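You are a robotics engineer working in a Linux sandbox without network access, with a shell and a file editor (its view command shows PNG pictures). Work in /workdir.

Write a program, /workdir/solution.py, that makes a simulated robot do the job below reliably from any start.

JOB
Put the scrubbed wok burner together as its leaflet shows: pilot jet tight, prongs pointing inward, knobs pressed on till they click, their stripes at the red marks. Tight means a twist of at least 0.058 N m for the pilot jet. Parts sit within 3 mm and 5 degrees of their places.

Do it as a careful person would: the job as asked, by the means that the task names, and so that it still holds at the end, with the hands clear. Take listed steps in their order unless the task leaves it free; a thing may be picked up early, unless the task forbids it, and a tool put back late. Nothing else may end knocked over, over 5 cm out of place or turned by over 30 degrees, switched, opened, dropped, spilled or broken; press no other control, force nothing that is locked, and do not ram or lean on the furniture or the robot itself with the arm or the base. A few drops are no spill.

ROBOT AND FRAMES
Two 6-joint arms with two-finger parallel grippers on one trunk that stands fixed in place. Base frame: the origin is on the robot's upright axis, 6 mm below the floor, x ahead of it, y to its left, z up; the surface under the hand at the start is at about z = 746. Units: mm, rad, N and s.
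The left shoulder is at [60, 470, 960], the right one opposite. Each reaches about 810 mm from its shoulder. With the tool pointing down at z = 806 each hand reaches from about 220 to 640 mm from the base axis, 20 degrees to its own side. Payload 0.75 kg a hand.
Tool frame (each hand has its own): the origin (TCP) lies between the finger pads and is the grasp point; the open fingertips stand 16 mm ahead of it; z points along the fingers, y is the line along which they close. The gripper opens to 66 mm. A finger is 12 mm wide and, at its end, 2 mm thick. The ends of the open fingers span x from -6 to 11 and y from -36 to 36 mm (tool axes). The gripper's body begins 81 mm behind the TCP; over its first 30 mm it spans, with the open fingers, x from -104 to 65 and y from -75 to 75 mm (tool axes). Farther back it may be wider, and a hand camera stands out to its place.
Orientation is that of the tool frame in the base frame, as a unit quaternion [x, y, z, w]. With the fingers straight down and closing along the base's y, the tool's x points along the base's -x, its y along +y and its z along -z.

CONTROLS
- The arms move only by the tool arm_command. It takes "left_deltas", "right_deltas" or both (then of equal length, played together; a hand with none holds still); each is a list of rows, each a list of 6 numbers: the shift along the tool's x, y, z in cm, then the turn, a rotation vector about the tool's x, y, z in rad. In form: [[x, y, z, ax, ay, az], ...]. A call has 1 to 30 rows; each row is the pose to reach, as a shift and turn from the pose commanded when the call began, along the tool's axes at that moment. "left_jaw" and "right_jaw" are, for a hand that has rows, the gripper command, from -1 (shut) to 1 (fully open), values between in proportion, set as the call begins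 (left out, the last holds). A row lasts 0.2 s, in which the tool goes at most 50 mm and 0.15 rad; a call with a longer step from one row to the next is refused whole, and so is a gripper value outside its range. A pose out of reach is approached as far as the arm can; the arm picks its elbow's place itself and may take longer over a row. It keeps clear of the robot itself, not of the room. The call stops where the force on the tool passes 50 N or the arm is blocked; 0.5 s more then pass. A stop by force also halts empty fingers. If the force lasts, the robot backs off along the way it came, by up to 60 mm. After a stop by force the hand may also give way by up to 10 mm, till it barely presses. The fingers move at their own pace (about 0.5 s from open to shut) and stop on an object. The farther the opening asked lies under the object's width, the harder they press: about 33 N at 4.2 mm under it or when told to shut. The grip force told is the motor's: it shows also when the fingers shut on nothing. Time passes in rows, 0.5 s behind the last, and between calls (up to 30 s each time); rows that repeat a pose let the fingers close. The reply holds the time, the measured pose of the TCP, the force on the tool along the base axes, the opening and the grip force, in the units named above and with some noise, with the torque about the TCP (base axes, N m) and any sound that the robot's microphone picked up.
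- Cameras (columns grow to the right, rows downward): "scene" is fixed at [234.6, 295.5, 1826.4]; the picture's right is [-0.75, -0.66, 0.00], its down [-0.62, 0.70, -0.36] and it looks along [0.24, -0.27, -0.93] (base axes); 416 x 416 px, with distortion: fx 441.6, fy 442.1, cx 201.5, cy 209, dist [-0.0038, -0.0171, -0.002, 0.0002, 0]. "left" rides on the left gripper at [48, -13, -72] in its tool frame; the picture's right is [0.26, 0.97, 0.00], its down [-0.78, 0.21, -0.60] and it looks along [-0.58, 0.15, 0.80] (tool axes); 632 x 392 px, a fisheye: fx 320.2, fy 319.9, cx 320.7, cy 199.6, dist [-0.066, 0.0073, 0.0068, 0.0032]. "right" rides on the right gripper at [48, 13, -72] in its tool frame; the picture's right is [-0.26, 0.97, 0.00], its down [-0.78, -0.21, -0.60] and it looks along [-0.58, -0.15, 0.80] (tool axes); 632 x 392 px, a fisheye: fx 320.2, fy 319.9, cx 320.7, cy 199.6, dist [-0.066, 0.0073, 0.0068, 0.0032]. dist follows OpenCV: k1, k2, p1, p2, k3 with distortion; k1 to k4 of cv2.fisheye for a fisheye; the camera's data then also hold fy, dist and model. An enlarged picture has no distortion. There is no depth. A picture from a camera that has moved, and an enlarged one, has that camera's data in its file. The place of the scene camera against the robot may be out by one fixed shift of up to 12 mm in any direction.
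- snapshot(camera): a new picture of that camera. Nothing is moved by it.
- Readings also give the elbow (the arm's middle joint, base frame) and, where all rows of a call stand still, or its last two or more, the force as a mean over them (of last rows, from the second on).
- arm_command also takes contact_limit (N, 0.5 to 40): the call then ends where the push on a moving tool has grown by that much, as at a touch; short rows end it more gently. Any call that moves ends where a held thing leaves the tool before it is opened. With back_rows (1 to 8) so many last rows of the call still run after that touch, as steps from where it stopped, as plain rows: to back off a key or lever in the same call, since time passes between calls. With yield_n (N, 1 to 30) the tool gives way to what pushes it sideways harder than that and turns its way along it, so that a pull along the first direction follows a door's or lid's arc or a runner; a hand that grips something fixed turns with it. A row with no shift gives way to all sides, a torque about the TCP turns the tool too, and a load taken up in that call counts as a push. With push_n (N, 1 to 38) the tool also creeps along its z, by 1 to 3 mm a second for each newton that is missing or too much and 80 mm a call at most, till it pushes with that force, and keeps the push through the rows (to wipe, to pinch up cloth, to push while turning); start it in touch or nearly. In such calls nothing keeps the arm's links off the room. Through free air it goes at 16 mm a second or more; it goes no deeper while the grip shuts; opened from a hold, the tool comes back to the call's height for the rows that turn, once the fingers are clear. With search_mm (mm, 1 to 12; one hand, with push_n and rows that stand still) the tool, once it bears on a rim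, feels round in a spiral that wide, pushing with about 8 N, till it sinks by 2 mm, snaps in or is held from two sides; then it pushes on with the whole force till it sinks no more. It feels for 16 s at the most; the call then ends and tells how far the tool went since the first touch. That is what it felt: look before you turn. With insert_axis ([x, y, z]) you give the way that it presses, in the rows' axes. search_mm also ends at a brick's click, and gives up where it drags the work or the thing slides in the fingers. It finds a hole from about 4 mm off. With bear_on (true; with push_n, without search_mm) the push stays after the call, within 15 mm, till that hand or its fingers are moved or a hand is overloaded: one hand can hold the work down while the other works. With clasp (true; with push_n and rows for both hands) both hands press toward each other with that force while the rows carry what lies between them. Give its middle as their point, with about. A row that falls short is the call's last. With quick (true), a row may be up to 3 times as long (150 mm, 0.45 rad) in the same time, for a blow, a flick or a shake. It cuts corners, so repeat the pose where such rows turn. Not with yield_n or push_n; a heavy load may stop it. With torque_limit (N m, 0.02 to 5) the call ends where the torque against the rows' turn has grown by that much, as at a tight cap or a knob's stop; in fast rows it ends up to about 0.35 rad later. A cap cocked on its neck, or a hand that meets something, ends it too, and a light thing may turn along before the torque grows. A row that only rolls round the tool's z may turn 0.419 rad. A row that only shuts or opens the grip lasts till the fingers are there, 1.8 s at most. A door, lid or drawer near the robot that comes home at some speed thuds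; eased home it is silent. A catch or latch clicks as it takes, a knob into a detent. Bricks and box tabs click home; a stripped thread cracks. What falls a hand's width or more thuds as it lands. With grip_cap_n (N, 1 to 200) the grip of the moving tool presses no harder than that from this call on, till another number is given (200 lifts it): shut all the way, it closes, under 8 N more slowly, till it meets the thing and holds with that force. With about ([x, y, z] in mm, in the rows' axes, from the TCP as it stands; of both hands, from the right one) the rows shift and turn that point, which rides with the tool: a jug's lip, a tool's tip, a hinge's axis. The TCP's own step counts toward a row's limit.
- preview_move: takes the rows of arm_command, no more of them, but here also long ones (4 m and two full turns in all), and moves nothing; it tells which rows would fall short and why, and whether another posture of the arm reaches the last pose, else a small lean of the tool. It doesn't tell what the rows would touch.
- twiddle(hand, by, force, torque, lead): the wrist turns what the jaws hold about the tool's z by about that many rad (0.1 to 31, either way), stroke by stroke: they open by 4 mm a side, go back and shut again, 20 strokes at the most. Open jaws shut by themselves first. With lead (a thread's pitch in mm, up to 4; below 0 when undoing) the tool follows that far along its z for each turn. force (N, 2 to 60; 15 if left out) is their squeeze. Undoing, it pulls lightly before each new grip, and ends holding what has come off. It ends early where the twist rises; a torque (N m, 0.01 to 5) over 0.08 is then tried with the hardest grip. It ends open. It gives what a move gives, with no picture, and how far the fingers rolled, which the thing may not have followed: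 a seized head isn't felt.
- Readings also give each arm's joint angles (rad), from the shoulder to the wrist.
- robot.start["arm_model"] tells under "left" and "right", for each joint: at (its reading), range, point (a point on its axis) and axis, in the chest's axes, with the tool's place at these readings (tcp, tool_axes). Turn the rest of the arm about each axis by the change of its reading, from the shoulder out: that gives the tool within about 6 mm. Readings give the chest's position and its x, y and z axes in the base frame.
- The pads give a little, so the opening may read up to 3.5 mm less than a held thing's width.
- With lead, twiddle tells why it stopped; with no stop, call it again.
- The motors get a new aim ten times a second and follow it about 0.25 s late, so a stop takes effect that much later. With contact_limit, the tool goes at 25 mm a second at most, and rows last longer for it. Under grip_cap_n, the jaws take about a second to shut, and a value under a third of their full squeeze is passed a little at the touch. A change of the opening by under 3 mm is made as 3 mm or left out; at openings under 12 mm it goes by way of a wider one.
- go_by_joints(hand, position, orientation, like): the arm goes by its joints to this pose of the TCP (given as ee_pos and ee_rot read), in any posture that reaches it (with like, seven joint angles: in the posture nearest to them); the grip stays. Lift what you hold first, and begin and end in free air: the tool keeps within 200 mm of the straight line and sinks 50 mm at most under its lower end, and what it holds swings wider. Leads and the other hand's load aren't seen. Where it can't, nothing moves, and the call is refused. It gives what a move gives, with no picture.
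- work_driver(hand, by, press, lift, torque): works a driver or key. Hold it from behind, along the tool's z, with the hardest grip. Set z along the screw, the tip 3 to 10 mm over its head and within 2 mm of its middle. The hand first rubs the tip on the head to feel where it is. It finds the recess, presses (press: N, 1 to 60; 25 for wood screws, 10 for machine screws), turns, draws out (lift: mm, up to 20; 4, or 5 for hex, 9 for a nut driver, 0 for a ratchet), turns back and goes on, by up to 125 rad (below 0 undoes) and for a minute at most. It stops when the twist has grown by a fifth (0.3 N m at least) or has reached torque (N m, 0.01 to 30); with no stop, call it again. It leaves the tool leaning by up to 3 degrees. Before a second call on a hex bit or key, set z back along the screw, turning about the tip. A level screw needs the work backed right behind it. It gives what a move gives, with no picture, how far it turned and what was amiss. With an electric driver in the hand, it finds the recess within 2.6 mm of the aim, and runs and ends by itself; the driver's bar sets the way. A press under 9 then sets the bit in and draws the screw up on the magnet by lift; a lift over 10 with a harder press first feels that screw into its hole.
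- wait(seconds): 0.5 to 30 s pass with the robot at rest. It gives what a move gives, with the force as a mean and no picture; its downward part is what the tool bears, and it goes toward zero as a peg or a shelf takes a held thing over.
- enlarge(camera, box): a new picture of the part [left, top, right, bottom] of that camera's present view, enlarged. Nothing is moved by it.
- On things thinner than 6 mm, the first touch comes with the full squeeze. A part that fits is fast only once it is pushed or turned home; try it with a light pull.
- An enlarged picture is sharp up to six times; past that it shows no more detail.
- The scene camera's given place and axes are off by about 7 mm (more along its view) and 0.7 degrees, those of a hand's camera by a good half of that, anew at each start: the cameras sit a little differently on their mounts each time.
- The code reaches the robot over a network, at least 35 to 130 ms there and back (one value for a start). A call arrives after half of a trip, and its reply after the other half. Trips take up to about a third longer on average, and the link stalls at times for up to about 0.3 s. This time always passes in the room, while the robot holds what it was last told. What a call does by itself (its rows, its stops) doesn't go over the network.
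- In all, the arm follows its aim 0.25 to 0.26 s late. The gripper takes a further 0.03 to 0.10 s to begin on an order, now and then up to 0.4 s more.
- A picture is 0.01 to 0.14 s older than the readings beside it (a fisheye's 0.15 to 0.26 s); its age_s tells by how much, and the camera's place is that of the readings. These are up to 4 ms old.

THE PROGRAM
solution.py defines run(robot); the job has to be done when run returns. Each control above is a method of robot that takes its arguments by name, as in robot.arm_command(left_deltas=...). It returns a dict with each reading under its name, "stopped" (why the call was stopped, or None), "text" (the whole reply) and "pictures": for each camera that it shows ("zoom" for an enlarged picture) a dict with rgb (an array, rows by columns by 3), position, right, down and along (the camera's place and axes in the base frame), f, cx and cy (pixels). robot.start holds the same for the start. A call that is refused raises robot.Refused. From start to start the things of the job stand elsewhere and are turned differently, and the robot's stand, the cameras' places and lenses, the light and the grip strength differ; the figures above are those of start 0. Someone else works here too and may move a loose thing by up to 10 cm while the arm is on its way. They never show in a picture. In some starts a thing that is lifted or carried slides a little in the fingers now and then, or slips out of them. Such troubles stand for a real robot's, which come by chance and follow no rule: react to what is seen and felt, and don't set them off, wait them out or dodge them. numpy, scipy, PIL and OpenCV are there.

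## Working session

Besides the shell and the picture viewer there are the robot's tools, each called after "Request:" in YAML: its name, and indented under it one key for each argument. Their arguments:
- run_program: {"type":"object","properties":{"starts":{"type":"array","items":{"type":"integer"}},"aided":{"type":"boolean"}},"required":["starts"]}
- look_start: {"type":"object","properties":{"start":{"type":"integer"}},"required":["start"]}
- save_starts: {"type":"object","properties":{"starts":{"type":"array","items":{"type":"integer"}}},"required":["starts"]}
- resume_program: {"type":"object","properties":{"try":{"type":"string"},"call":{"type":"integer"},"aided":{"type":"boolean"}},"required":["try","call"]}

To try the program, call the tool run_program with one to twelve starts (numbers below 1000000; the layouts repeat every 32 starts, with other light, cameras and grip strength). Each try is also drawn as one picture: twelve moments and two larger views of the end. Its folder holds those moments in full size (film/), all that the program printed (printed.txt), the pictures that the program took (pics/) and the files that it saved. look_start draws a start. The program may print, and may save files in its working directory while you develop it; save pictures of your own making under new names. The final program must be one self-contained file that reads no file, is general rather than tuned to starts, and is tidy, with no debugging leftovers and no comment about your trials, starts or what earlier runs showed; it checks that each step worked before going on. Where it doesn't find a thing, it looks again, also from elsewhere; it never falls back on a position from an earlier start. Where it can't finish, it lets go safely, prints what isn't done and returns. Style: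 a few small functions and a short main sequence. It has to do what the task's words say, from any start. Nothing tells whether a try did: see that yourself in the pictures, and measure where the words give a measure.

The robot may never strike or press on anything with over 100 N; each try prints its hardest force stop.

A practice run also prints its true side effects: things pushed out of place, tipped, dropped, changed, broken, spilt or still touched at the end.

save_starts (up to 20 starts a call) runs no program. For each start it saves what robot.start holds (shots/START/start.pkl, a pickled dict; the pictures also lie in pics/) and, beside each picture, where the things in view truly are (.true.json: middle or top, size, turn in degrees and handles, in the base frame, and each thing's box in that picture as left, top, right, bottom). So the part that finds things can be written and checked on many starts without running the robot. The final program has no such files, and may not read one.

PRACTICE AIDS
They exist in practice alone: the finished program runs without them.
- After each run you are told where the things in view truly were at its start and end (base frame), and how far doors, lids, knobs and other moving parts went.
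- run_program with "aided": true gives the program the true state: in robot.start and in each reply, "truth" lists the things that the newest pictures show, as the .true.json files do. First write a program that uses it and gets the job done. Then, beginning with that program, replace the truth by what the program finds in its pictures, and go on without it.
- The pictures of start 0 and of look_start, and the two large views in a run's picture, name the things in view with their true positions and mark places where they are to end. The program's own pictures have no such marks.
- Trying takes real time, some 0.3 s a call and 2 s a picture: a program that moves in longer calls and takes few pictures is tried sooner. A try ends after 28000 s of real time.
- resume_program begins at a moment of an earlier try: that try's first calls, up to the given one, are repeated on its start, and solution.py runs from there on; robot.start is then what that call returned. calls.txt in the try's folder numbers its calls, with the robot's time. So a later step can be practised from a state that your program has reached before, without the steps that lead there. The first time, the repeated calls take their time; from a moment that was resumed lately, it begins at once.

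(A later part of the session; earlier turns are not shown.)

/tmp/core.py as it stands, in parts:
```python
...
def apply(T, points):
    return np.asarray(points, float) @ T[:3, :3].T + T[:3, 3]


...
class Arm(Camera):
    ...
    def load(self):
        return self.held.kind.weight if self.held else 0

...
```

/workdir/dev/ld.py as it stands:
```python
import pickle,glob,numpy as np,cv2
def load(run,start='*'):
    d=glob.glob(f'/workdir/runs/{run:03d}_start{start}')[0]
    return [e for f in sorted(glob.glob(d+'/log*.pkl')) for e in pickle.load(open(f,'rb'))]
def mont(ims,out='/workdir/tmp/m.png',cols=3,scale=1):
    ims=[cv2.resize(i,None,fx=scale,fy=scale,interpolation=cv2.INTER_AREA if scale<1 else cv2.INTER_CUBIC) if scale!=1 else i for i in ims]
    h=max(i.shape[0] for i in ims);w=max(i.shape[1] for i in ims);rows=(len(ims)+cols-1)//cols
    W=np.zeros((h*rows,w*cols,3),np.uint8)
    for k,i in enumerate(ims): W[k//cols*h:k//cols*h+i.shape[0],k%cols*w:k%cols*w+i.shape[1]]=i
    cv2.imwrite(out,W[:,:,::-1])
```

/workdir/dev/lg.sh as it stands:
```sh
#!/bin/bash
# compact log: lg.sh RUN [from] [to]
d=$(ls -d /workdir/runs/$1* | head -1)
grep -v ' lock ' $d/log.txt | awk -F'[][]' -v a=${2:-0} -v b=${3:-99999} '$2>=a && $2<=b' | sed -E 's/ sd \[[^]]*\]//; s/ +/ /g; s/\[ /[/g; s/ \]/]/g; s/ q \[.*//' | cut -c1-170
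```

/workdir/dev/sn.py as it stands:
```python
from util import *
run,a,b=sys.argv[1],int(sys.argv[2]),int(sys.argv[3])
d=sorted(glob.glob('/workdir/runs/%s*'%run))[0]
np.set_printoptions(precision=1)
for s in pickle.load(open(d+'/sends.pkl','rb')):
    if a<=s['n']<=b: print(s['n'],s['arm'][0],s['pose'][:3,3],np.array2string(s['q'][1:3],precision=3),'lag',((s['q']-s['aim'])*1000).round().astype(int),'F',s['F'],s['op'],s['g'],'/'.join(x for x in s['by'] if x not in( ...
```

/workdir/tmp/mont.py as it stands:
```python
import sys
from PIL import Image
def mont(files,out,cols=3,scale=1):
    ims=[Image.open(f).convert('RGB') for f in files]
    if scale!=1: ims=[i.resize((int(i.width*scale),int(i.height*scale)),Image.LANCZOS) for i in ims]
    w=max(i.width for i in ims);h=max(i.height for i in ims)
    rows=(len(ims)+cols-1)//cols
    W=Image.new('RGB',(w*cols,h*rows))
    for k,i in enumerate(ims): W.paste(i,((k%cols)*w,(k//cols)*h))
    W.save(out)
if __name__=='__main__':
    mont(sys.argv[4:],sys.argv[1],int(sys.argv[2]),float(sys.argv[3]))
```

```bash
cd /workdir && python3 dev/sn.py 039_start24 399 408; dev/lg.sh 039_start24 570 640
```

```text
399 r [  94.2 -280.2  -18.2] [1.297 0.575] lag [-2  5 23  4 -1 -5] F [-3.9, -2.0, 1.7] 35.7 0.1 alight/lower/nudge
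400 r [  95.1 -279.1  -18.2] [1.301 0.569] lag [-2  9 17  0  3 -4] F [-5.0, -2.4, 1.5] 35.7 0.2 alight/lower/nudge
401 r [  94.1 -279.   -20.2] [1.304 0.567] lag [-2  6 20  0 -3  1] F [-6.1, -3.0, 1.6] 35.7 0.1 pick/grasp/alight/ease
402 r [  95.2 -278.9  -20.2] [1.306 0.565] lag [-3  8 17  1 -7  0] F [2.6, 0.2, 4.1] 22.8 33.1 pick/grasp/jaws
403 r [  96.7 -278.3  -16.3] [1.301 0.564] lag [-2 89  9  0  4  4] F [16.0, 5.4, -5.7] 22.6 32.5 carry/lift/heave
404 r [  86.1 -293.9  -17.1] [1.226 0.718] lag [ 5 97  5 -3 -1  7] F [17.4, 6.1, -5.1] 22.6 32.6 carry/lift/heave
405 r [  81.6 -313.2    5.8] [1.124 0.85 ] lag [  0  54  10 -12   6  18] F [6.9, 1.4, -7.4] 21.3 32.8 carry/lift/heave
408 r [  28.3 -264.3    7.3] [1.122 0.813] lag [ 0 35 13 -4  2 12] F [0.3, 0.1, -4.4] 21.3 33.1 perform/carry/travel
[595] lower n=40 False F -1.0/-2.1 [0.2 -0.2 28.4] [0.3 0.1 0.2]
[597] jaws n=1 20.7 20.7 0.0
[599] track flame ring 0.81 moved [-1.1 -1.8 -0.4 -0.1 0.2 2.3] at [-261.1 -161.8 -57.4] t0.2 truth[3.6 -2.9 0.4] t0
[599] seated n=0 False [307.4 -83. 0. 0.]
[602] track flame ring 0.72 moved [1.1 -0.4 -0.2 0.3 -0.2 -0.5] at [-260.2 -162.3 -57.2] t0.3 truth[2.7 -2.3 0.2] t0
[602] seated n=0 False [306.6 -83.2 0.3 0.]
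[602] pick flame ring left slant 15 up w 16 op 27.3 cost 0.5 last [-0. -0. 26.] time 781.3 real 1248
[608] track flame ring 0.82 moved [0.8 0.4 -0.6 -0.1 -0. 2.] at [-259.4 -161.9 -57.8] t0.2 truth[1.9 -2.7 0.8] t0
[614] lower n=4 False F 1.3/0.8 [0.2 -0.7 0.7] [-0.6 -0.1 -0.]
[616] jaws n=1 0 15.4 33.0
[616] carry flame ring left slant 15 up w 16 op 15.4 cost 0.5 last [-0. -0. 26.] time 877.5 real 1270
[621] track flame ring 0.80 moved [0.7 -0.3 -1.3 -1.1 -1.3 -0.2] at [-258.3 -162. -34.8] t2.2 truth[2. -2.9 1.8] t2
[626] track flame ring 0.87 moved [-0. -0.3 -0.4 0.7 -0.4 1.3] at [-2.1 2.5 65.7] t1.5 truth[0.7 -0.2 0.3] t2
[629] track flame ring 0.83 moved [-0.3 0. -0.2 0.2 0.1 0.5] at [-2.3 5.2 45.6] t1.7 truth[-0.1 0.2 -0.6] t2
[634] lower n=3 False F -2.2/-0.7 [0.8 -0.9 -4.] [-0.2 0.2 -0.]
[636] track flame ring 0.84 moved [-0. -0.1 -0.2 -0.9 -2.1 0.6] at [-0.3 -0.1 28.2] t1.9 truth[0.1 0.1 -0.2] t2
[636] insert n=9 True [0.4 2.2 1.9 0.]
[637] jaws n=1 21.1 21.1 0.1
[639] track flame ring 0.82 moved [-0.5 -0.2 0.3 0.3 -0.3 0.] at [-0.5 -0.2 26.3] t0.4 truth[0.1 0.3 -0.3] t0
[639] seated n=0 True [0.7 0. 0. 0.]
[639] KEPT
[639] STEP wind guard
```

```bash
cd /workdir && python3 dev/sn.py 039_start24 550 595 | awk 'NR<6||NR%9==0'; dev/lg.sh 039_start24 734 822 | grep -v KEPT; python3 dev/sn.py 039_start24 814 822
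```

```text
551 r [-222.  -132.2  121.1] [0.727 1.113] lag [-3 46 -8 -2 10 -5] F [3.9, 4.8, -3.0] 14.7 33.2 perform/carry/travel
552 r [-221.7 -133.2  120.1] [0.728 1.115] lag [-3 47 -6 -1 10 -4] F [3.4, 3.6, -2.7] 14.7 33.1 perform/carry/travel
554 r [-219.5 -134.   102.9] [0.743 1.15 ] lag [-3 13 -3 -4  5 -4] F [0.8, -0.2, -0.7] 14.7 32.5 perform/carry/reach
555 r [-219.9 -134.5  101.2] [0.745 1.153] lag [-4 14 -1 -3  6 -4] F [-0.1, 1.1, -2.1] 14.7 33.1 carry/alight/tare/nudge
556 r [-220.  -134.7   98.9] [0.747 1.157] lag [-4 12 -1 -2  7 -5] F [0.0, 0.7, -1.4] 14.7 33.2 alight/lower/nudge
560 r [-219.9 -134.1   84.9] [0.766 1.174] lag [-4 17 -2 -1  4 -8] F [0.0, -0.4, -1.8] 14.7 32.7 alight/lower/nudge
569 r [-221.  -133.8   59.4] [0.8   1.207] lag [-2 12  1  1  3 -9] F [0.4, 0.5, -2.1] 14.7 33.1 alight/lower/nudge
578 r [-221.5 -134.4   32. ] [0.842 1.231] lag [-1 12  3 -4  4 -5] F [0.1, -0.3, -0.6] 14.7 33.2 alight/lower/nudge
587 r [-222.  -135.1    5.4] [0.888 1.248] lag [ 0  9  6 -6  3  0] F [0.5, 0.7, -1.2] 14.7 32.9 alight/lower/nudge
[734] SLID 0.58 [1. -1.4 0. 0. -0. -0.1]
[734] track wok prong 0.77 moved [-0.8 0.3 0.1 0.3 -0.6 0.3] at [71.1 72.5 0.3] t0.3 truth[1. -1.3 -0.4] t0
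[734] seated n=0 True [0.6 0. 0.3 0.8]
[734] STEP wok prong
[737] track wok prong 0.93 moved [1.6 0.7 -0.2 0.1 -0.3 0.1] at [-143.8 232.3 -45.3] t0.3 truth[-2.1 -2.1 0.2] t0
[737] seated n=0 False [372.2 -45.3 0.3 135.]
[737] pick wok prong left slant 35 down w 12 op 64.5 cost 4.5 last [71.4 -71.4 -0.] time 1039.5 real 1571
[740] track wok prong 0.64 moved [0.4 0.1 -0.3 0.1 0.2 -0.1] at [-143.5 232.4 -45.5] t0.2 truth[-2.6 -2.2 0.4] t0
[746] lower n=4 False F 1.1/1.4 [0.3 0.4 -0.1] [0.2 -0. -0.]
[748] jaws n=1 0 11.4 32.5
[748] carry wok prong left slant 35 down w 12 op 11.4 cost 4.5 last [71.4 -71.4 -0.] time 1053.0 real 1588
[750] track wok prong 0.72 moved [2.5 0.9 0.1 -0.4 -2.2 0.7] at [-141.1 233.2 -30.5] t1.8 truth[-4.7 -2.9 1.] t1
[754] track wok prong 0.62 moved [-0.9 2. -2.1 -4.9 -5. 1.1] at [72.6 -69.1 58.3] t7.2 truth[4.4 -2.6 1.2] t1
[756] track wok prong 0.72 moved [1.6 -1.5 2.4 3.5 3.6 -1.5] at [68.9 -68.2 37.3] t4.6 truth[2.3 -1.3 -1.6] t6
[762] lower n=4 False F 7.2/5.4 [1. -0.2 -8.3] [3.4 4.6 -0.4]
[763] feel n=1 True F 2.8 [72.9 -72. 10.5]
[769] lower n=6 False F 1.1/5.4 [1.5 -1.5 -1.] [3.1 4.3 -0.4]
[771] track wok prong 0.36 moved [0.4 0.2 2.1 -0.4 5. -4.3] at [68.3 -73.5 -3.1] t8.5 truth[8. -8.1 0.5] t20
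[772] track wok prong 0.47 moved [-0.8 -2.5 10.1 -2.6 0. 2.4] at [72.1 -76.8 6.] t3.5 truth[9.2 -5.4 -7.5] t20
[772] insert n=17 False [5.4 6. 4.5 1.9]
[774] SLID 0.65 [-1.1 -1.7 0. -0. -0. 0.]
[774] track wok prong 0.41 moved [0. 2. -1.1 -0.1 -1.4 1.1] at [82.9 -78.4 14.7] t1.3 truth[9.3 -6.7 -5.5] t21
[775] SLID 0.67 [-0.9 -1.6 0. -0. -0. 0.]
[775] track wok prong 0.49 moved [-0.2 5.3 -0.9 -6.3 -15.7 1.2] at [92.2 -79.1 21.] t16.6 truth[9.6 -10. -5.8] t21
[780] lower n=3 False F 0.4/8.0 [-0.5 -0. -12.6] [-4.5 -5. 0.7]
[781] feel n=1 True F 2.4 [70.4 -71.1 6.4]
[784] lower n=3 True F 10.6/8.0 [-0.2 0.1 9.5] [-5.1 -5.7 1.]
[786] track wok prong 0.26 moved [0.2 0.8 -0.1 -1. -1. 1.] at [71.4 -70.2 6.] t10.2 truth[13.5 -16. -0.2] t38
[787] track wok prong 0.26 moved [-0.3 2.2 2.4 -4. -5.8 1.2] at [74. -70.5 10.9] t15.8 truth[14.1 -17.4 -2.6] t38
[790] track wok prong 0.78 moved [13.5 -14.3 -1.8 -24.7 -15.9 -1.2] at [91.8 -98.4 19.8] t38.0 truth[0.2 -0.9 1.5] t38
[790] insert n=18 False [33.8 19.8 36.5 2.7]
[792] SLID 0.11 [-1.6 0.4 0. 0. 0. 2.3]
[792] SLID 0.13 [-1.8 1.6 0. -0. 0. 2.9]
[792] track wok prong 0.26 moved [2.4 -3.4 2.2 -2.1 1.5 -0.1] at [-31.9 -9.9 7.1] t4.2 truth[50.9 -58.8 26.] t86
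[793] SLID 0.11 [-1.6 0.3 0. 0. -0. 2.4]
[793] SLID 0.12 [-2.4 1.2 0. 0. -0. 2.4]
[793] track wok prong 0.29 moved [1.6 -3.7 4.9 -2.5 2.8 -1.6] at [-34.1 -10.8 9.6] t4.9 truth[51.8 -58.5 23.3] t86
[796] SLID 0.07 [-2.5 5.6 0. 0. 0. 3.3]
[796] SLID 0.07 [-3.7 2.1 -0. -0. -0. -0.5]
[796] track wok prong 0.47 moved [-20.6 0.1 6.5 -2.8 10.4 21.8] at [-56.3 -2.3 9.6] t9.6 truth[73.9 -62.4 21.7] t86
[808] lower n=10 False F -3.1/10.6 [-0.1 1.2 -36.7] [-17. -16.9 -3.]
[809] feel n=1 True F -10.9 [70.7 -69.9 -18.1]
[809] lower n=0 False F -0.3/10.6 [-0.7 1.5 -15.1] [-17.1 -16.9 -2.9]
[811] track wok prong 0.04 moved [0. -0. 0.1 -0.6 0.7 0.3] at [70.6 -70.1 -18.2] t25.8 truth[10.2 -23.5 28.9] t84
[812] track wok prong 0.00 moved [0. 0. -0. 0. 0. -0.] at [70.7 -69.8 -18.3] t25.8 truth[10.2 -23.5 29.] t84
[815] SLID 0.35 [6.3 6.6 0. -0. 0. -1.8]
[815] SLID 0.36 [6.4 6.5 0. -0. 0. -1.9]
[815] track wok prong 0.23 moved [9.6 0.2 -4.1 4.4 -24.6 2.1] at [91.6 -66.7 -11.7] t44.5 truth[0.7 -23.7 33.] t84
[815] MISHAP the wok prong has slipped
814 r [   9.5 -230.1  126.3] [1.028 0.632] lag [  0   5  24  -5 -13  -5] F [-5.0, -1.8, 0.4] 65.7 0.1 insert/gauge/watch/travel
816 l [ 53.8 -43.1  74.5] [1.333 0.206] lag [ 2 70 25  2 -4 -3] F [1.6, -0.6, -2.4] 11.4 33.3 recover/set_aside
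817 r [-328.1 -579.4  216.7] [-0.351  2.054] lag [ -1  10   6   6 -11 -11] F [2.6, 0.2, 0.5] 65.7 0.0 set_aside/travel/park/travel
818 r [-328.2 -578.5  217.8] [-0.353  2.052] lag [ 1  4 18  3 -6  0] F [-0.1, -1.3, -1.5] 65.7 0.1 set_aside/travel/park/travel
819 l [-259.5 -165.6   94.9] [0.94  0.904] lag [ -1  69  14 -19  -7   1] F [1.7, -6.5, -1.9] 11.4 33.0 recover/set_aside/travel
820 l [-259.  -155.2   40.7] [1.032 0.904] lag [ -2  30  27 -14 -11  -5] F [-1.7, 4.4, -1.3] 11.4 33.0 recover/set_aside/travel
821 l [-259.4 -153.5   37.1] [1.034 0.913] lag [ -2  30  21 -14  -7   2] F [-1.4, 4.4, -1.4] 11.4 32.8 set_aside/alight/tare/nudge
822 l [-259.2 -156.2   29. ] [1.051 0.909] lag [  0  31  11 -23   1  10] F [-0.1, 0.2, -0.8] 11.4 32.6 alight/lower/nudge
```

```bash
cd /workdir && dev/lg.sh 039_start14 680 778 | grep -v 'KEPT\|SLID' | sed -E 's/moved \[[^]]*\] //; s/track wok prong/T/'; python3 dev/sn.py 039_start14 779 784
```

```text
[680] jaws n=1 0 11.6 32.6
[680] carry wok prong left slant 44 down w 12 op 11.6 cost 6.7 last [71.4 -71.4 0.] time 995.7 real 1584
[682] T 0.66 at [-143.4 232.5 -28.8] t2.2 truth[-4.3 -1. 0.2] t0
[686] T 0.65 at [69.7 -72.3 60.] t4.0 truth[4.4 -0.9 -1.6] t2
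[688] T 0.66 at [64.6 -66.5 34.2] t2.4 truth[5.3 -0.8 -0.8] t2
[692] lower n=2 False F 0.6/1.2 [-0.8 -0.6 -2.9] [1.3 1.1 0.2]
[695] feel n=3 False F 8.0 [72.4 -72.9 15.4]
[697] T 0.62 at [72.8 -72.8 16.1] t1.3 truth[5.6 -2.7 -0.7] t4
[697] insert n=10 False [2. 16.1 0.2 0.]
[699] T 0.63 at [70. -70.9 16.5] t0.3 truth[6.5 -3.8 -1.6] t2
[702] lower n=1 True F 11.7/7.9 [1.6 -1.3 -5.9] [0.6 0.5 -0.3]
[704] feel n=2 False F 5.3 [71.6 -71.3 11.6]
[706] T 0.67 at [73.8 -73. 15.6] t5.4 truth[8.8 -5.5 -0.7] t11
[706] insert n=9 False [2.9 15.6 3.9 1.2]
[708] T 0.63 at [66.7 -68. 15.9] t0.9 truth[9.6 -6.1 -1.6] t7
[711] T 0.76 at [76.8 -79.2 16.7] t7.0 truth[2.2 1.8 -0.2] t7
[715] lower n=2 False F 8.3/10.2 [0.5 -0.9 -8.7] [-0.5 -0.8 0.3]
[716] feel n=1 True F -0.2 [71.8 -72.3 9.7]
[719] lower n=3 True F 12.9/10.2 [3.1 -2.9 12.9] [-1.2 -1.7 0.2]
[721] T 0.53 at [79.5 -78.6 15.2] t11.1 truth[2.5 -0.6 -0.1] t15
[722] T 0.77 at [82.5 -81.4 17.1] t15.5 truth[1.5 0.3 0.1] t15
[722] insert n=16 False [15. 17.1 14. 0.6]
[724] T 0.33 at [41.2 -49. 27.] t13.5 truth[7.4 -5.5 9.] t40
[725] T 0.40 at [34.4 -55.2 38.3] t19.8 truth[12.9 -4.7 0.4] t40
[728] T 0.18 at [37.5 -51.2 39.9] t18.5 truth[11.6 -6.8 -1.6] t40
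[739] lower n=9 True F 9.2/0.5 [-0.3 0.7 1.9] [-16.8 -17. -1.9]
[740] feel n=1 False F 11.0 [69.2 -68.9 20.3]
[742] T 0.25 at [62.9 -69.2 14.4] t23.7 truth[-2.6 11.8 1.] t15
[743] T 0.50 at [75.7 -67.2 15.2] t24.6 truth[-6.5 20.3 0.] t15
[744] T 0.19 at [71.1 -76.4 15.6] t24.9 truth[-4.7 24. 0.5] t15
[744] insert n=22 False [6. 15.2 23.3 1.5]
[746] T 0.19 at [5.9 -14.4 25.2] t3.8 truth[17.8 -8.6 9.6] t28
[747] T 0.37 at [18.1 -2. 23.9] t3.9 truth[9.5 -16.5 10.8] t28
[750] T 0.20 at [18. -7.9 19.1] t3.7 truth[8.9 -13.2 16.1] t28
[762] lower n=10 False F 3.0/13.7 [-0.1 1.1 -3.5] [-11.5 -14.5 2.9]
[772] feel n=10 False F 4.2 [74.3 -71.1 14.]
[774] T 0.34 at [79.2 -68.4 19.7] t27.4 truth[-16.5 12.3 -2.3] t11
[775] T 0.30 at [73.9 -69.9 19.1] t25.1 truth[-13.9 12. -2.9] t11
[778] T 0.26 at [70. -83.4 11.8] t20.3 truth[-17.2 22.3 1.7] t11
[778] MISHAP the wok prong has slipped
779 l [ 31.7 -38.8 101.4] [1.283 0.222] lag [ -1  58  41   3 -11   2] F [-0.1, -0.4, -4.2] 11.2 33.3 recover/set_aside
780 r [-374.5 -534.2  211.3] [-0.353  2.052] lag [ 5  9  4  1 -5  1] F [1.9, -0.5, 0.3] 66.0 0.0 set_aside/travel/park/travel
781 r [-374.6 -534.1  211.2] [-0.354  2.053] lag [ 5  3 19 -5 -5  7] F [-1.5, 1.0, -0.9] 66.0 0.1 set_aside/travel/park/travel
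782 l [-273.6  -78.1  115. ] [0.574 1.526] lag [  0  60   2 -34   3  20] F [2.4, -5.0, -2.8] 11.2 32.6 recover/set_aside/travel
783 l [-278.   -63.2   33.3] [0.72  1.534] lag [ -5  28  10 -19  -4   7] F [0.6, -0.3, -0.3] 11.2 32.9 recover/set_aside/travel
784 l [-277.7  -63.4   30.7] [0.726 1.533] lag [ -4  32   9 -21  -1  12] F [-0.8, 0.6, 0.4] 11.2 33.0 set_aside/alight/tare/nudge
```

```bash
cd /workdir && dev/lg.sh 039_start9 78 232 | grep -v 'KEPT\|SLID' | sed -E 's/moved \[[^]]*\] //; s/track pilot jet/T/' | cut -c1-110 | head -48
```

```text
[78] T 0.64 at [-176.7 -219.8 -49.6] t91.8 truth[-1.4 1.7 0.2] t90
[78] seated n=0 False [247. -54.1 91.8 0.]
[78] pick pilot jet right slant 55 up w 14 op 65.9 cost 3.8 last [-64. -0. 4.5] time 120.2 real 194
[81] T 0.78 at [-175.7 -218.3 -50.8] t90.6 truth[-2.1 0.5 1.] t90
[88] lower n=5 False F 1.3/1.6 [-0.3 0.2 0.6] [-0.3 0.4 -0.]
[90] jaws n=1 0 13.3 33.0
[90] carry pilot jet right slant 55 up w 14 op 13.3 cost 3.8 last [-64. -0. 4.5] time 143.1 real 211
[92] T 0.59 at [-176.6 -218.9 -25.5] t90.5 truth[-2.2 -0.1 0.7] t90
[98] T 0.64 at [-65.2 -1.1 42.3] t0.7 truth[0.7 1.1 -1.4] t1
[100] T 0.63 at [-63.4 -1.1 22.4] t0.4 truth[0.8 1.3 -1.5] t1
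[103] lower n=2 False F 0.8/1.4 [0.5 0.5 0.5] [-0.3 -0. 0.]
[107] feel n=4 True F 4.1 [-64.8 -0.5 7.]
[108] lower n=1 True F 6.8/1.4 [0.2 0.1 5.4] [0.6 -0.1 -0.4]
[110] T 0.65 at [-64.4 -0. 7.1] t0.9 truth[0.9 0.3 -1.2] t0
[110] insert n=11 True [0.5 0. 0. 0.]
[112] jaws n=1 22.0 22.0 0.0
[114] T 0.63 at [-63.7 -0.4 4.3] t1.8 truth[-0.2 -0.2 1.6] t0
[114] seated n=0 True [0.5 -0.2 1.8 0.]
[125] lower n=6 False F 0.2/0.8 [0.1 0.7 -2.4] [0.2 0.2 0.2]
[127] facets n=1 -8 [18.0]
[129] jaws n=1 0 12.5 8.6
[130] !! stopped in row 24 (left hand): the held thing left the tool; the commanded pose is now the measured o
[131] MISHAP the left arm was stopped
[133] jaws n=1 10.0 9.9 0.0
[136] jaws n=1 75.9 65.9 0.1
[140] T 0.60 at [-64.5 2.7 4.5] t11.9 truth[3.9 -5.9 0.9] t19
[140] seated n=0 False [2.7 -0. 11.9 0.]
[140] pick pilot jet left slant 25 up w 14 op 65.9 cost 0.3 last [-64. -0. 4.5] time 223.8 real 314
[143] T 0.50 at [-61.8 -0.4 0.5] t17.8 truth[-0.2 1. 5.3] t19
[154] lower n=9 False F -0.1/0.5 [0.4 1.1 -8.7] [-1.6 -2.2 0.4]
[156] jaws n=1 0 13.2 33.2
[160] lower n=0 False F 6.4/6.4 [1.3 0.1 -3.2] [0.3 -0.2 0.]
[163] jaws n=1 23.2 23.1 0.0
[165] T 0.46 at [-64.1 0.5 4.6] t1.6 truth[-7.6 1.3 0.3] t25
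[165] seated n=0 True [1. -0. 0. 0.]
[175] lower n=7 False F 1.7/0.1 [-0.9 -0.3 0.5] [0.2 0.3 0.1]
[177] facets n=1 -23 [90.0]
[179] jaws n=1 0 14.1 8.8
[180] !! stopped in row 26 (left hand): the held thing left the tool; the commanded pose is now the measured o
[181] MISHAP the left arm was stopped
[183] jaws n=1 10.0 9.9 0.2
[186] jaws n=1 75.9 65.9 0.1
[190] T 0.65 at [-64.5 0.7 5.5] t1.1 truth[-0.2 -0.4 0.4] t0
[190] seated n=0 True [0.2 0. 0. 0.]
[199] lower n=6 False F 1.0/0.8 [-1.1 -0.1 0.5] [0. 0.4 0.2]
[201] facets n=1 -11 [-2.0]
[203] jaws n=1 0 14.1 9.1
[204] !! stopped in row 25 (left hand): the held thing left the tool; the commanded pose is now the measured o
```

```bash
cd /workdir && cat > dev/s7.py <<'E'
from util import *
import os
for d in sorted(glob.glob('/workdir/runs/'+sys.argv[1]+'*')):
    S=[s for s in pickle.load(open(d+'/sends.pkl','rb')) if 'tighten' in s['by']]
    i=[i for i,s in enumerate(S) if s['by'][-1]=='jaws']
    if not i: continue
    a,b=S[i[0]],S[i[0]+1];e=np.array([apply(s['pose'],[3.6,0,5])-[-64,0,25.5] for k in i[:-1:2] for s in S[k:k+2]])
    print(os.path.basename(d)[2:],a['arm'][0],'sl%.0f'%np.degrees(np.arccos(-a['pose'][2,2])),a['q'][2:].round(1),b['q'][2:].round(1),'dt %.1f'%(b['t']-a['t']),e[0].round(1),e[1].round(1),'max %.1f'%norm(e,axis=1).max())
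E
cd dev; OMP_NUM_THREADS=1 python3 s7.py '03[89]'; sed -n '130p' ../runs/039_start9/calls.txt | cut -c1-300
```

```text
8_start10 l sl5 [ 0.6  0.   1.3 -0.9] [ 0.6 -0.1  1.2  0.7] dt 3.2 [ 1.3 -1.   3.8] [ 0.4 -1.6  1.4] max 4.2
8_start24 l sl1 [ 0.7  0.   1.3 -0.6] [0.8 0.  1.3 1. ] dt 3.2 [-2.4 -0.1 -1.7] [ 2.1  2.3 -1.9] max 4.9
8_start27 r sl25 [ 0.7  0.3  1.1 -1.1] [ 0.8 -0.4  1.   1. ] dt 3.2 [ 0.8 -3.7 -1.5] [-4.   1.6 -1.9] max 9.1
8_start3 r sl30 [ 0.6  0.5  1.1 -1.3] [ 0.8 -0.4  0.9  0.9] dt 3.4 [ 0.4 -0.9  0.3] [-0.3 -0.4 -0.4] max 5.5
8_start31 r sl15 [ 0.6  0.3  1.2 -1.1] [ 0.7 -0.2  1.1  0.7] dt 3.2 [ 0.5 -0.8 -0.8] [-0.1 -0.3 -1.2] max 2.1
8_start4 l sl20 [ 0.7  0.3  1.1 -1. ] [ 0.7 -0.3  1.1  1. ] dt 3.2 [-0.5 -0.  -1.2] [-0.   0.8 -1.5] max 7.0
8_start5 l sl20 [ 0.6  0.3  1.2 -0.9] [ 0.7 -0.2  1.1  1. ] dt 3.2 [-0.9  0.8 -0.4] [ 0.3  1.2 -2.7] max 3.8
8_start7 l sl15 [ 0.7  0.2  1.2 -1. ] [ 0.8 -0.2  1.1  0.8] dt 3.2 [ 1.1 -0.2  2.3] [ 1.  -0.3  2.1] max 3.0
9_start11 r sl20 [ 0.8  0.2  1.1 -0.8] [ 0.7 -0.4  1.1  1.1] dt 3.2 [-0.2  0.1 -0.1] [-0.7  0.6 -0.3] max 2.0
9_start12 l sl10 [ 0.7  0.1  1.2 -0.8] [ 0.7 -0.2  1.3  0.9] dt 3.2 [-1.1 -1.   1.2] [0.1 0.1 0.9] max 4.3
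9_start14 l sl15 [ 0.7  0.2  1.2 -1. ] [ 0.7 -0.2  1.1  0.9] dt 3.2 [-0.5  0.   1. ] [-0.2 -0.4  0.5] max 6.9
9_start15 l sl15 [ 0.7  0.2  1.1 -0.9] [ 0.7 -0.2  1.2  0.9] dt 3.2 [-0.6 -0.1  0.5] [ 0.7  1.2 -0.2] max 2.5
9_start24 l sl0 [ 0.7  0.   1.3 -0.6] [0.7 0.  1.3 1. ] dt 3.2 [-0.2  0.4 -2.5] [-0.   0.4 -2.3] max 3.6
9_start27 r sl25 [ 0.6  0.3  1.1 -1.1] [ 0.7 -0.4  1.   1. ] dt 3.2 [-0.3  0.6  1. ] [ 1.1 -0.7  0.8] max 9.3
9_start3 r sl30 [ 0.6  0.5  1.1 -1.3] [ 0.8 -0.4  0.9  0.9] dt 3.4 [0.  0.1 1.3] [-0.3 -0.3  1.3] max 3.0
9_start9 l sl35 [0.5 0.6 1.2 1.9] [1.  0.  0.6 0.7] dt 6.6 [4.7 1.2 4.8] [ 1.6 13.8 -2.9] max 19.1
130 212.7 s arm_command
```

```bash
cd /workdir && dev/lg.sh 039_start24 822 931 | grep -v 'KEPT\|SLID' | sed -E 's/moved \[[^]]*\] //; s/track wok prong/T/; s/search wok prong/S/' | cut -c1-80 | head -42
```

```text
[830] lower n=9 False F 0.2/-1.4 [0.8 0.6 0.3] [0.4 0.1 0.7]
[833] jaws n=1 21.4 21.1 0.1
[836] jaws n=1 75.7 65.7 0.0
[842] T 0.16 at [-246.2 -171. -96.8] t26.7 truth[35.1 -37.5 26.9] t56
[844] S 0.45 [-223.3 -158.2 -34.8] t101 truth[2.8 8.7 -13.] t56
[845] S 0.45 [-234.1 -209.9 -45.4] t70 truth[-21.8 -20.6 -0.] t56
[846] S 0.48 [-272.3 -196. 7.4] t115 truth[17. -21.6 -17.8] t56
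[847] S 0.32 [-197.4 -314.4 -48.1] t60 truth[-9.9 139.2 -20.6] t56
[848] S 0.31 [-288.8 -336.1 23.] t122 truth[17.9 160.1 -35.6] t56
[849] S 0.32 [-39.5 -62.9 9.2] t58 truth[138.9 138.6 18.7] t0
[859] S 0.40 [-206.5 -213.2 -5.2] t123 truth[-33.7 67.4 -26.1] t56
[860] S 0.41 [145.4 -184.6 -23.7] t83 truth[-94.5 287.7 73.8] t0
[861] S 0.28 [-216.9 -453.9 19.2] t151 truth[-15.9 233.8 -28.5] t56
[862] S 0.52 [-210.3 -422.5 16.4] t116 truth[-40.5 205.1 -24.8] t56
[863] S 0.47 [-204.2 251.4 25.6] t61 truth[44.3 60.9 -35.9] t0
[864] S 0.49 [276.1 -263.7 1.1] t127 truth[-211.7 292. 70.4] t0
[867] T 0.11 at [-213.6 -422.7 15.3] t114.8 truth[-40. 205.4 -24.6] t56
[869] S 0.19 [-321. -345.9 72.9] t26 truth[76.2 188.3 -144.6] t56
[870] S 0.40 [-330.8 -414.2 113.1] t90 truth[100.9 265.4 -138.4] t56
[871] S 0.34 [-208.4 -308.4 -20.8] t89 truth[-18.3 160. -32.6] t56
[872] S 0.37 [-313.4 -392.3 120.7] t124 truth[80.9 236.2 -132.9] t56
[873] S 0.35 [-196. -241.3 -48.8] t63 truth[-19.4 87.9 -3.4] t56
[874] S 0.41 [-220.8 -351.2 17.2] t149 truth[-36.5 163.9 -17.5] t56
[877] T 0.26 at [90.6 -66.4 7.5] t3.9 truth[-15.3 115.6 -6.7] t0
[879] S 0.38 [-195. -85.6 -52.3] t27 truth[-38.7 -88.7 -30.3] t56
[880] S 0.42 [-244.7 -154.3 -55.4] t8 truth[-6.9 -52.9 -24.6] t56
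[881] S 0.38 [-60.7 62.7 52.4] t102 truth[107.7 40.4 -10.6] t0
[882] S 0.35 [-229.8 -37.5 84.] t93 truth[-19.9 -193.4 -137.6] t56
[883] S 0.35 [-234.1 22.4 73.1] t34 truth[-27.4 -193. -147.8] t56
[884] S 0.48 [-229.6 -0.8 81.8] t89 truth[-18.5 -147.5 -137.7] t56
[894] S 0.32 [-208.5 -323.4 -1.7] t102 truth[-16.4 94.3 -25.3] t56
[895] S 0.40 [146.4 -185.9 -25.] t82 truth[-94.7 289.4 74.] t0
[896] S 0.28 [-216.9 -453.8 19.1] t151 truth[-15.9 233.7 -28.5] t56
[897] S 0.53 [-209.7 -423.2 16.1] t116 truth[-40.7 205.3 -24.7] t56
[898] S 0.48 [-155. 326.1 35.6] t164 truth[32.4 17. -2.7] t0
[899] S 0.49 [275.7 -263.9 1.2] t128 truth[-211.7 292.1 70.4] t0
[902] T 0.15 at [-212.2 -409.3 16.4] t119.3 truth[-41.5 194.9 -23.5] t56
[904] S 0.23 [-320.3 -361.6 76.7] t32 truth[69.3 168.1 -160.5] t56
[905] S 0.44 [-330.2 -419.3 114.1] t91 truth[101.4 269.8 -138.3] t56
[906] S 0.32 [-206. -309.7 -25.7] t87 truth[-20.1 160.7 -28.9] t56
[907] S 0.26 [-287.2 -458.6 59.7] t70 truth[83.3 268. -127.9] t56
[908] S 0.38 [-219.1 -318.7 6.3] t118 truth[-12. 94.7 -20.6] t56
```

```bash
cd /workdir && python3 tmp/mont.py tmp/m.jpg 2 0.7 runs/039_start24/o0845.jpg runs/039_start24/o0859.jpg
```

```text
(no output)
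```

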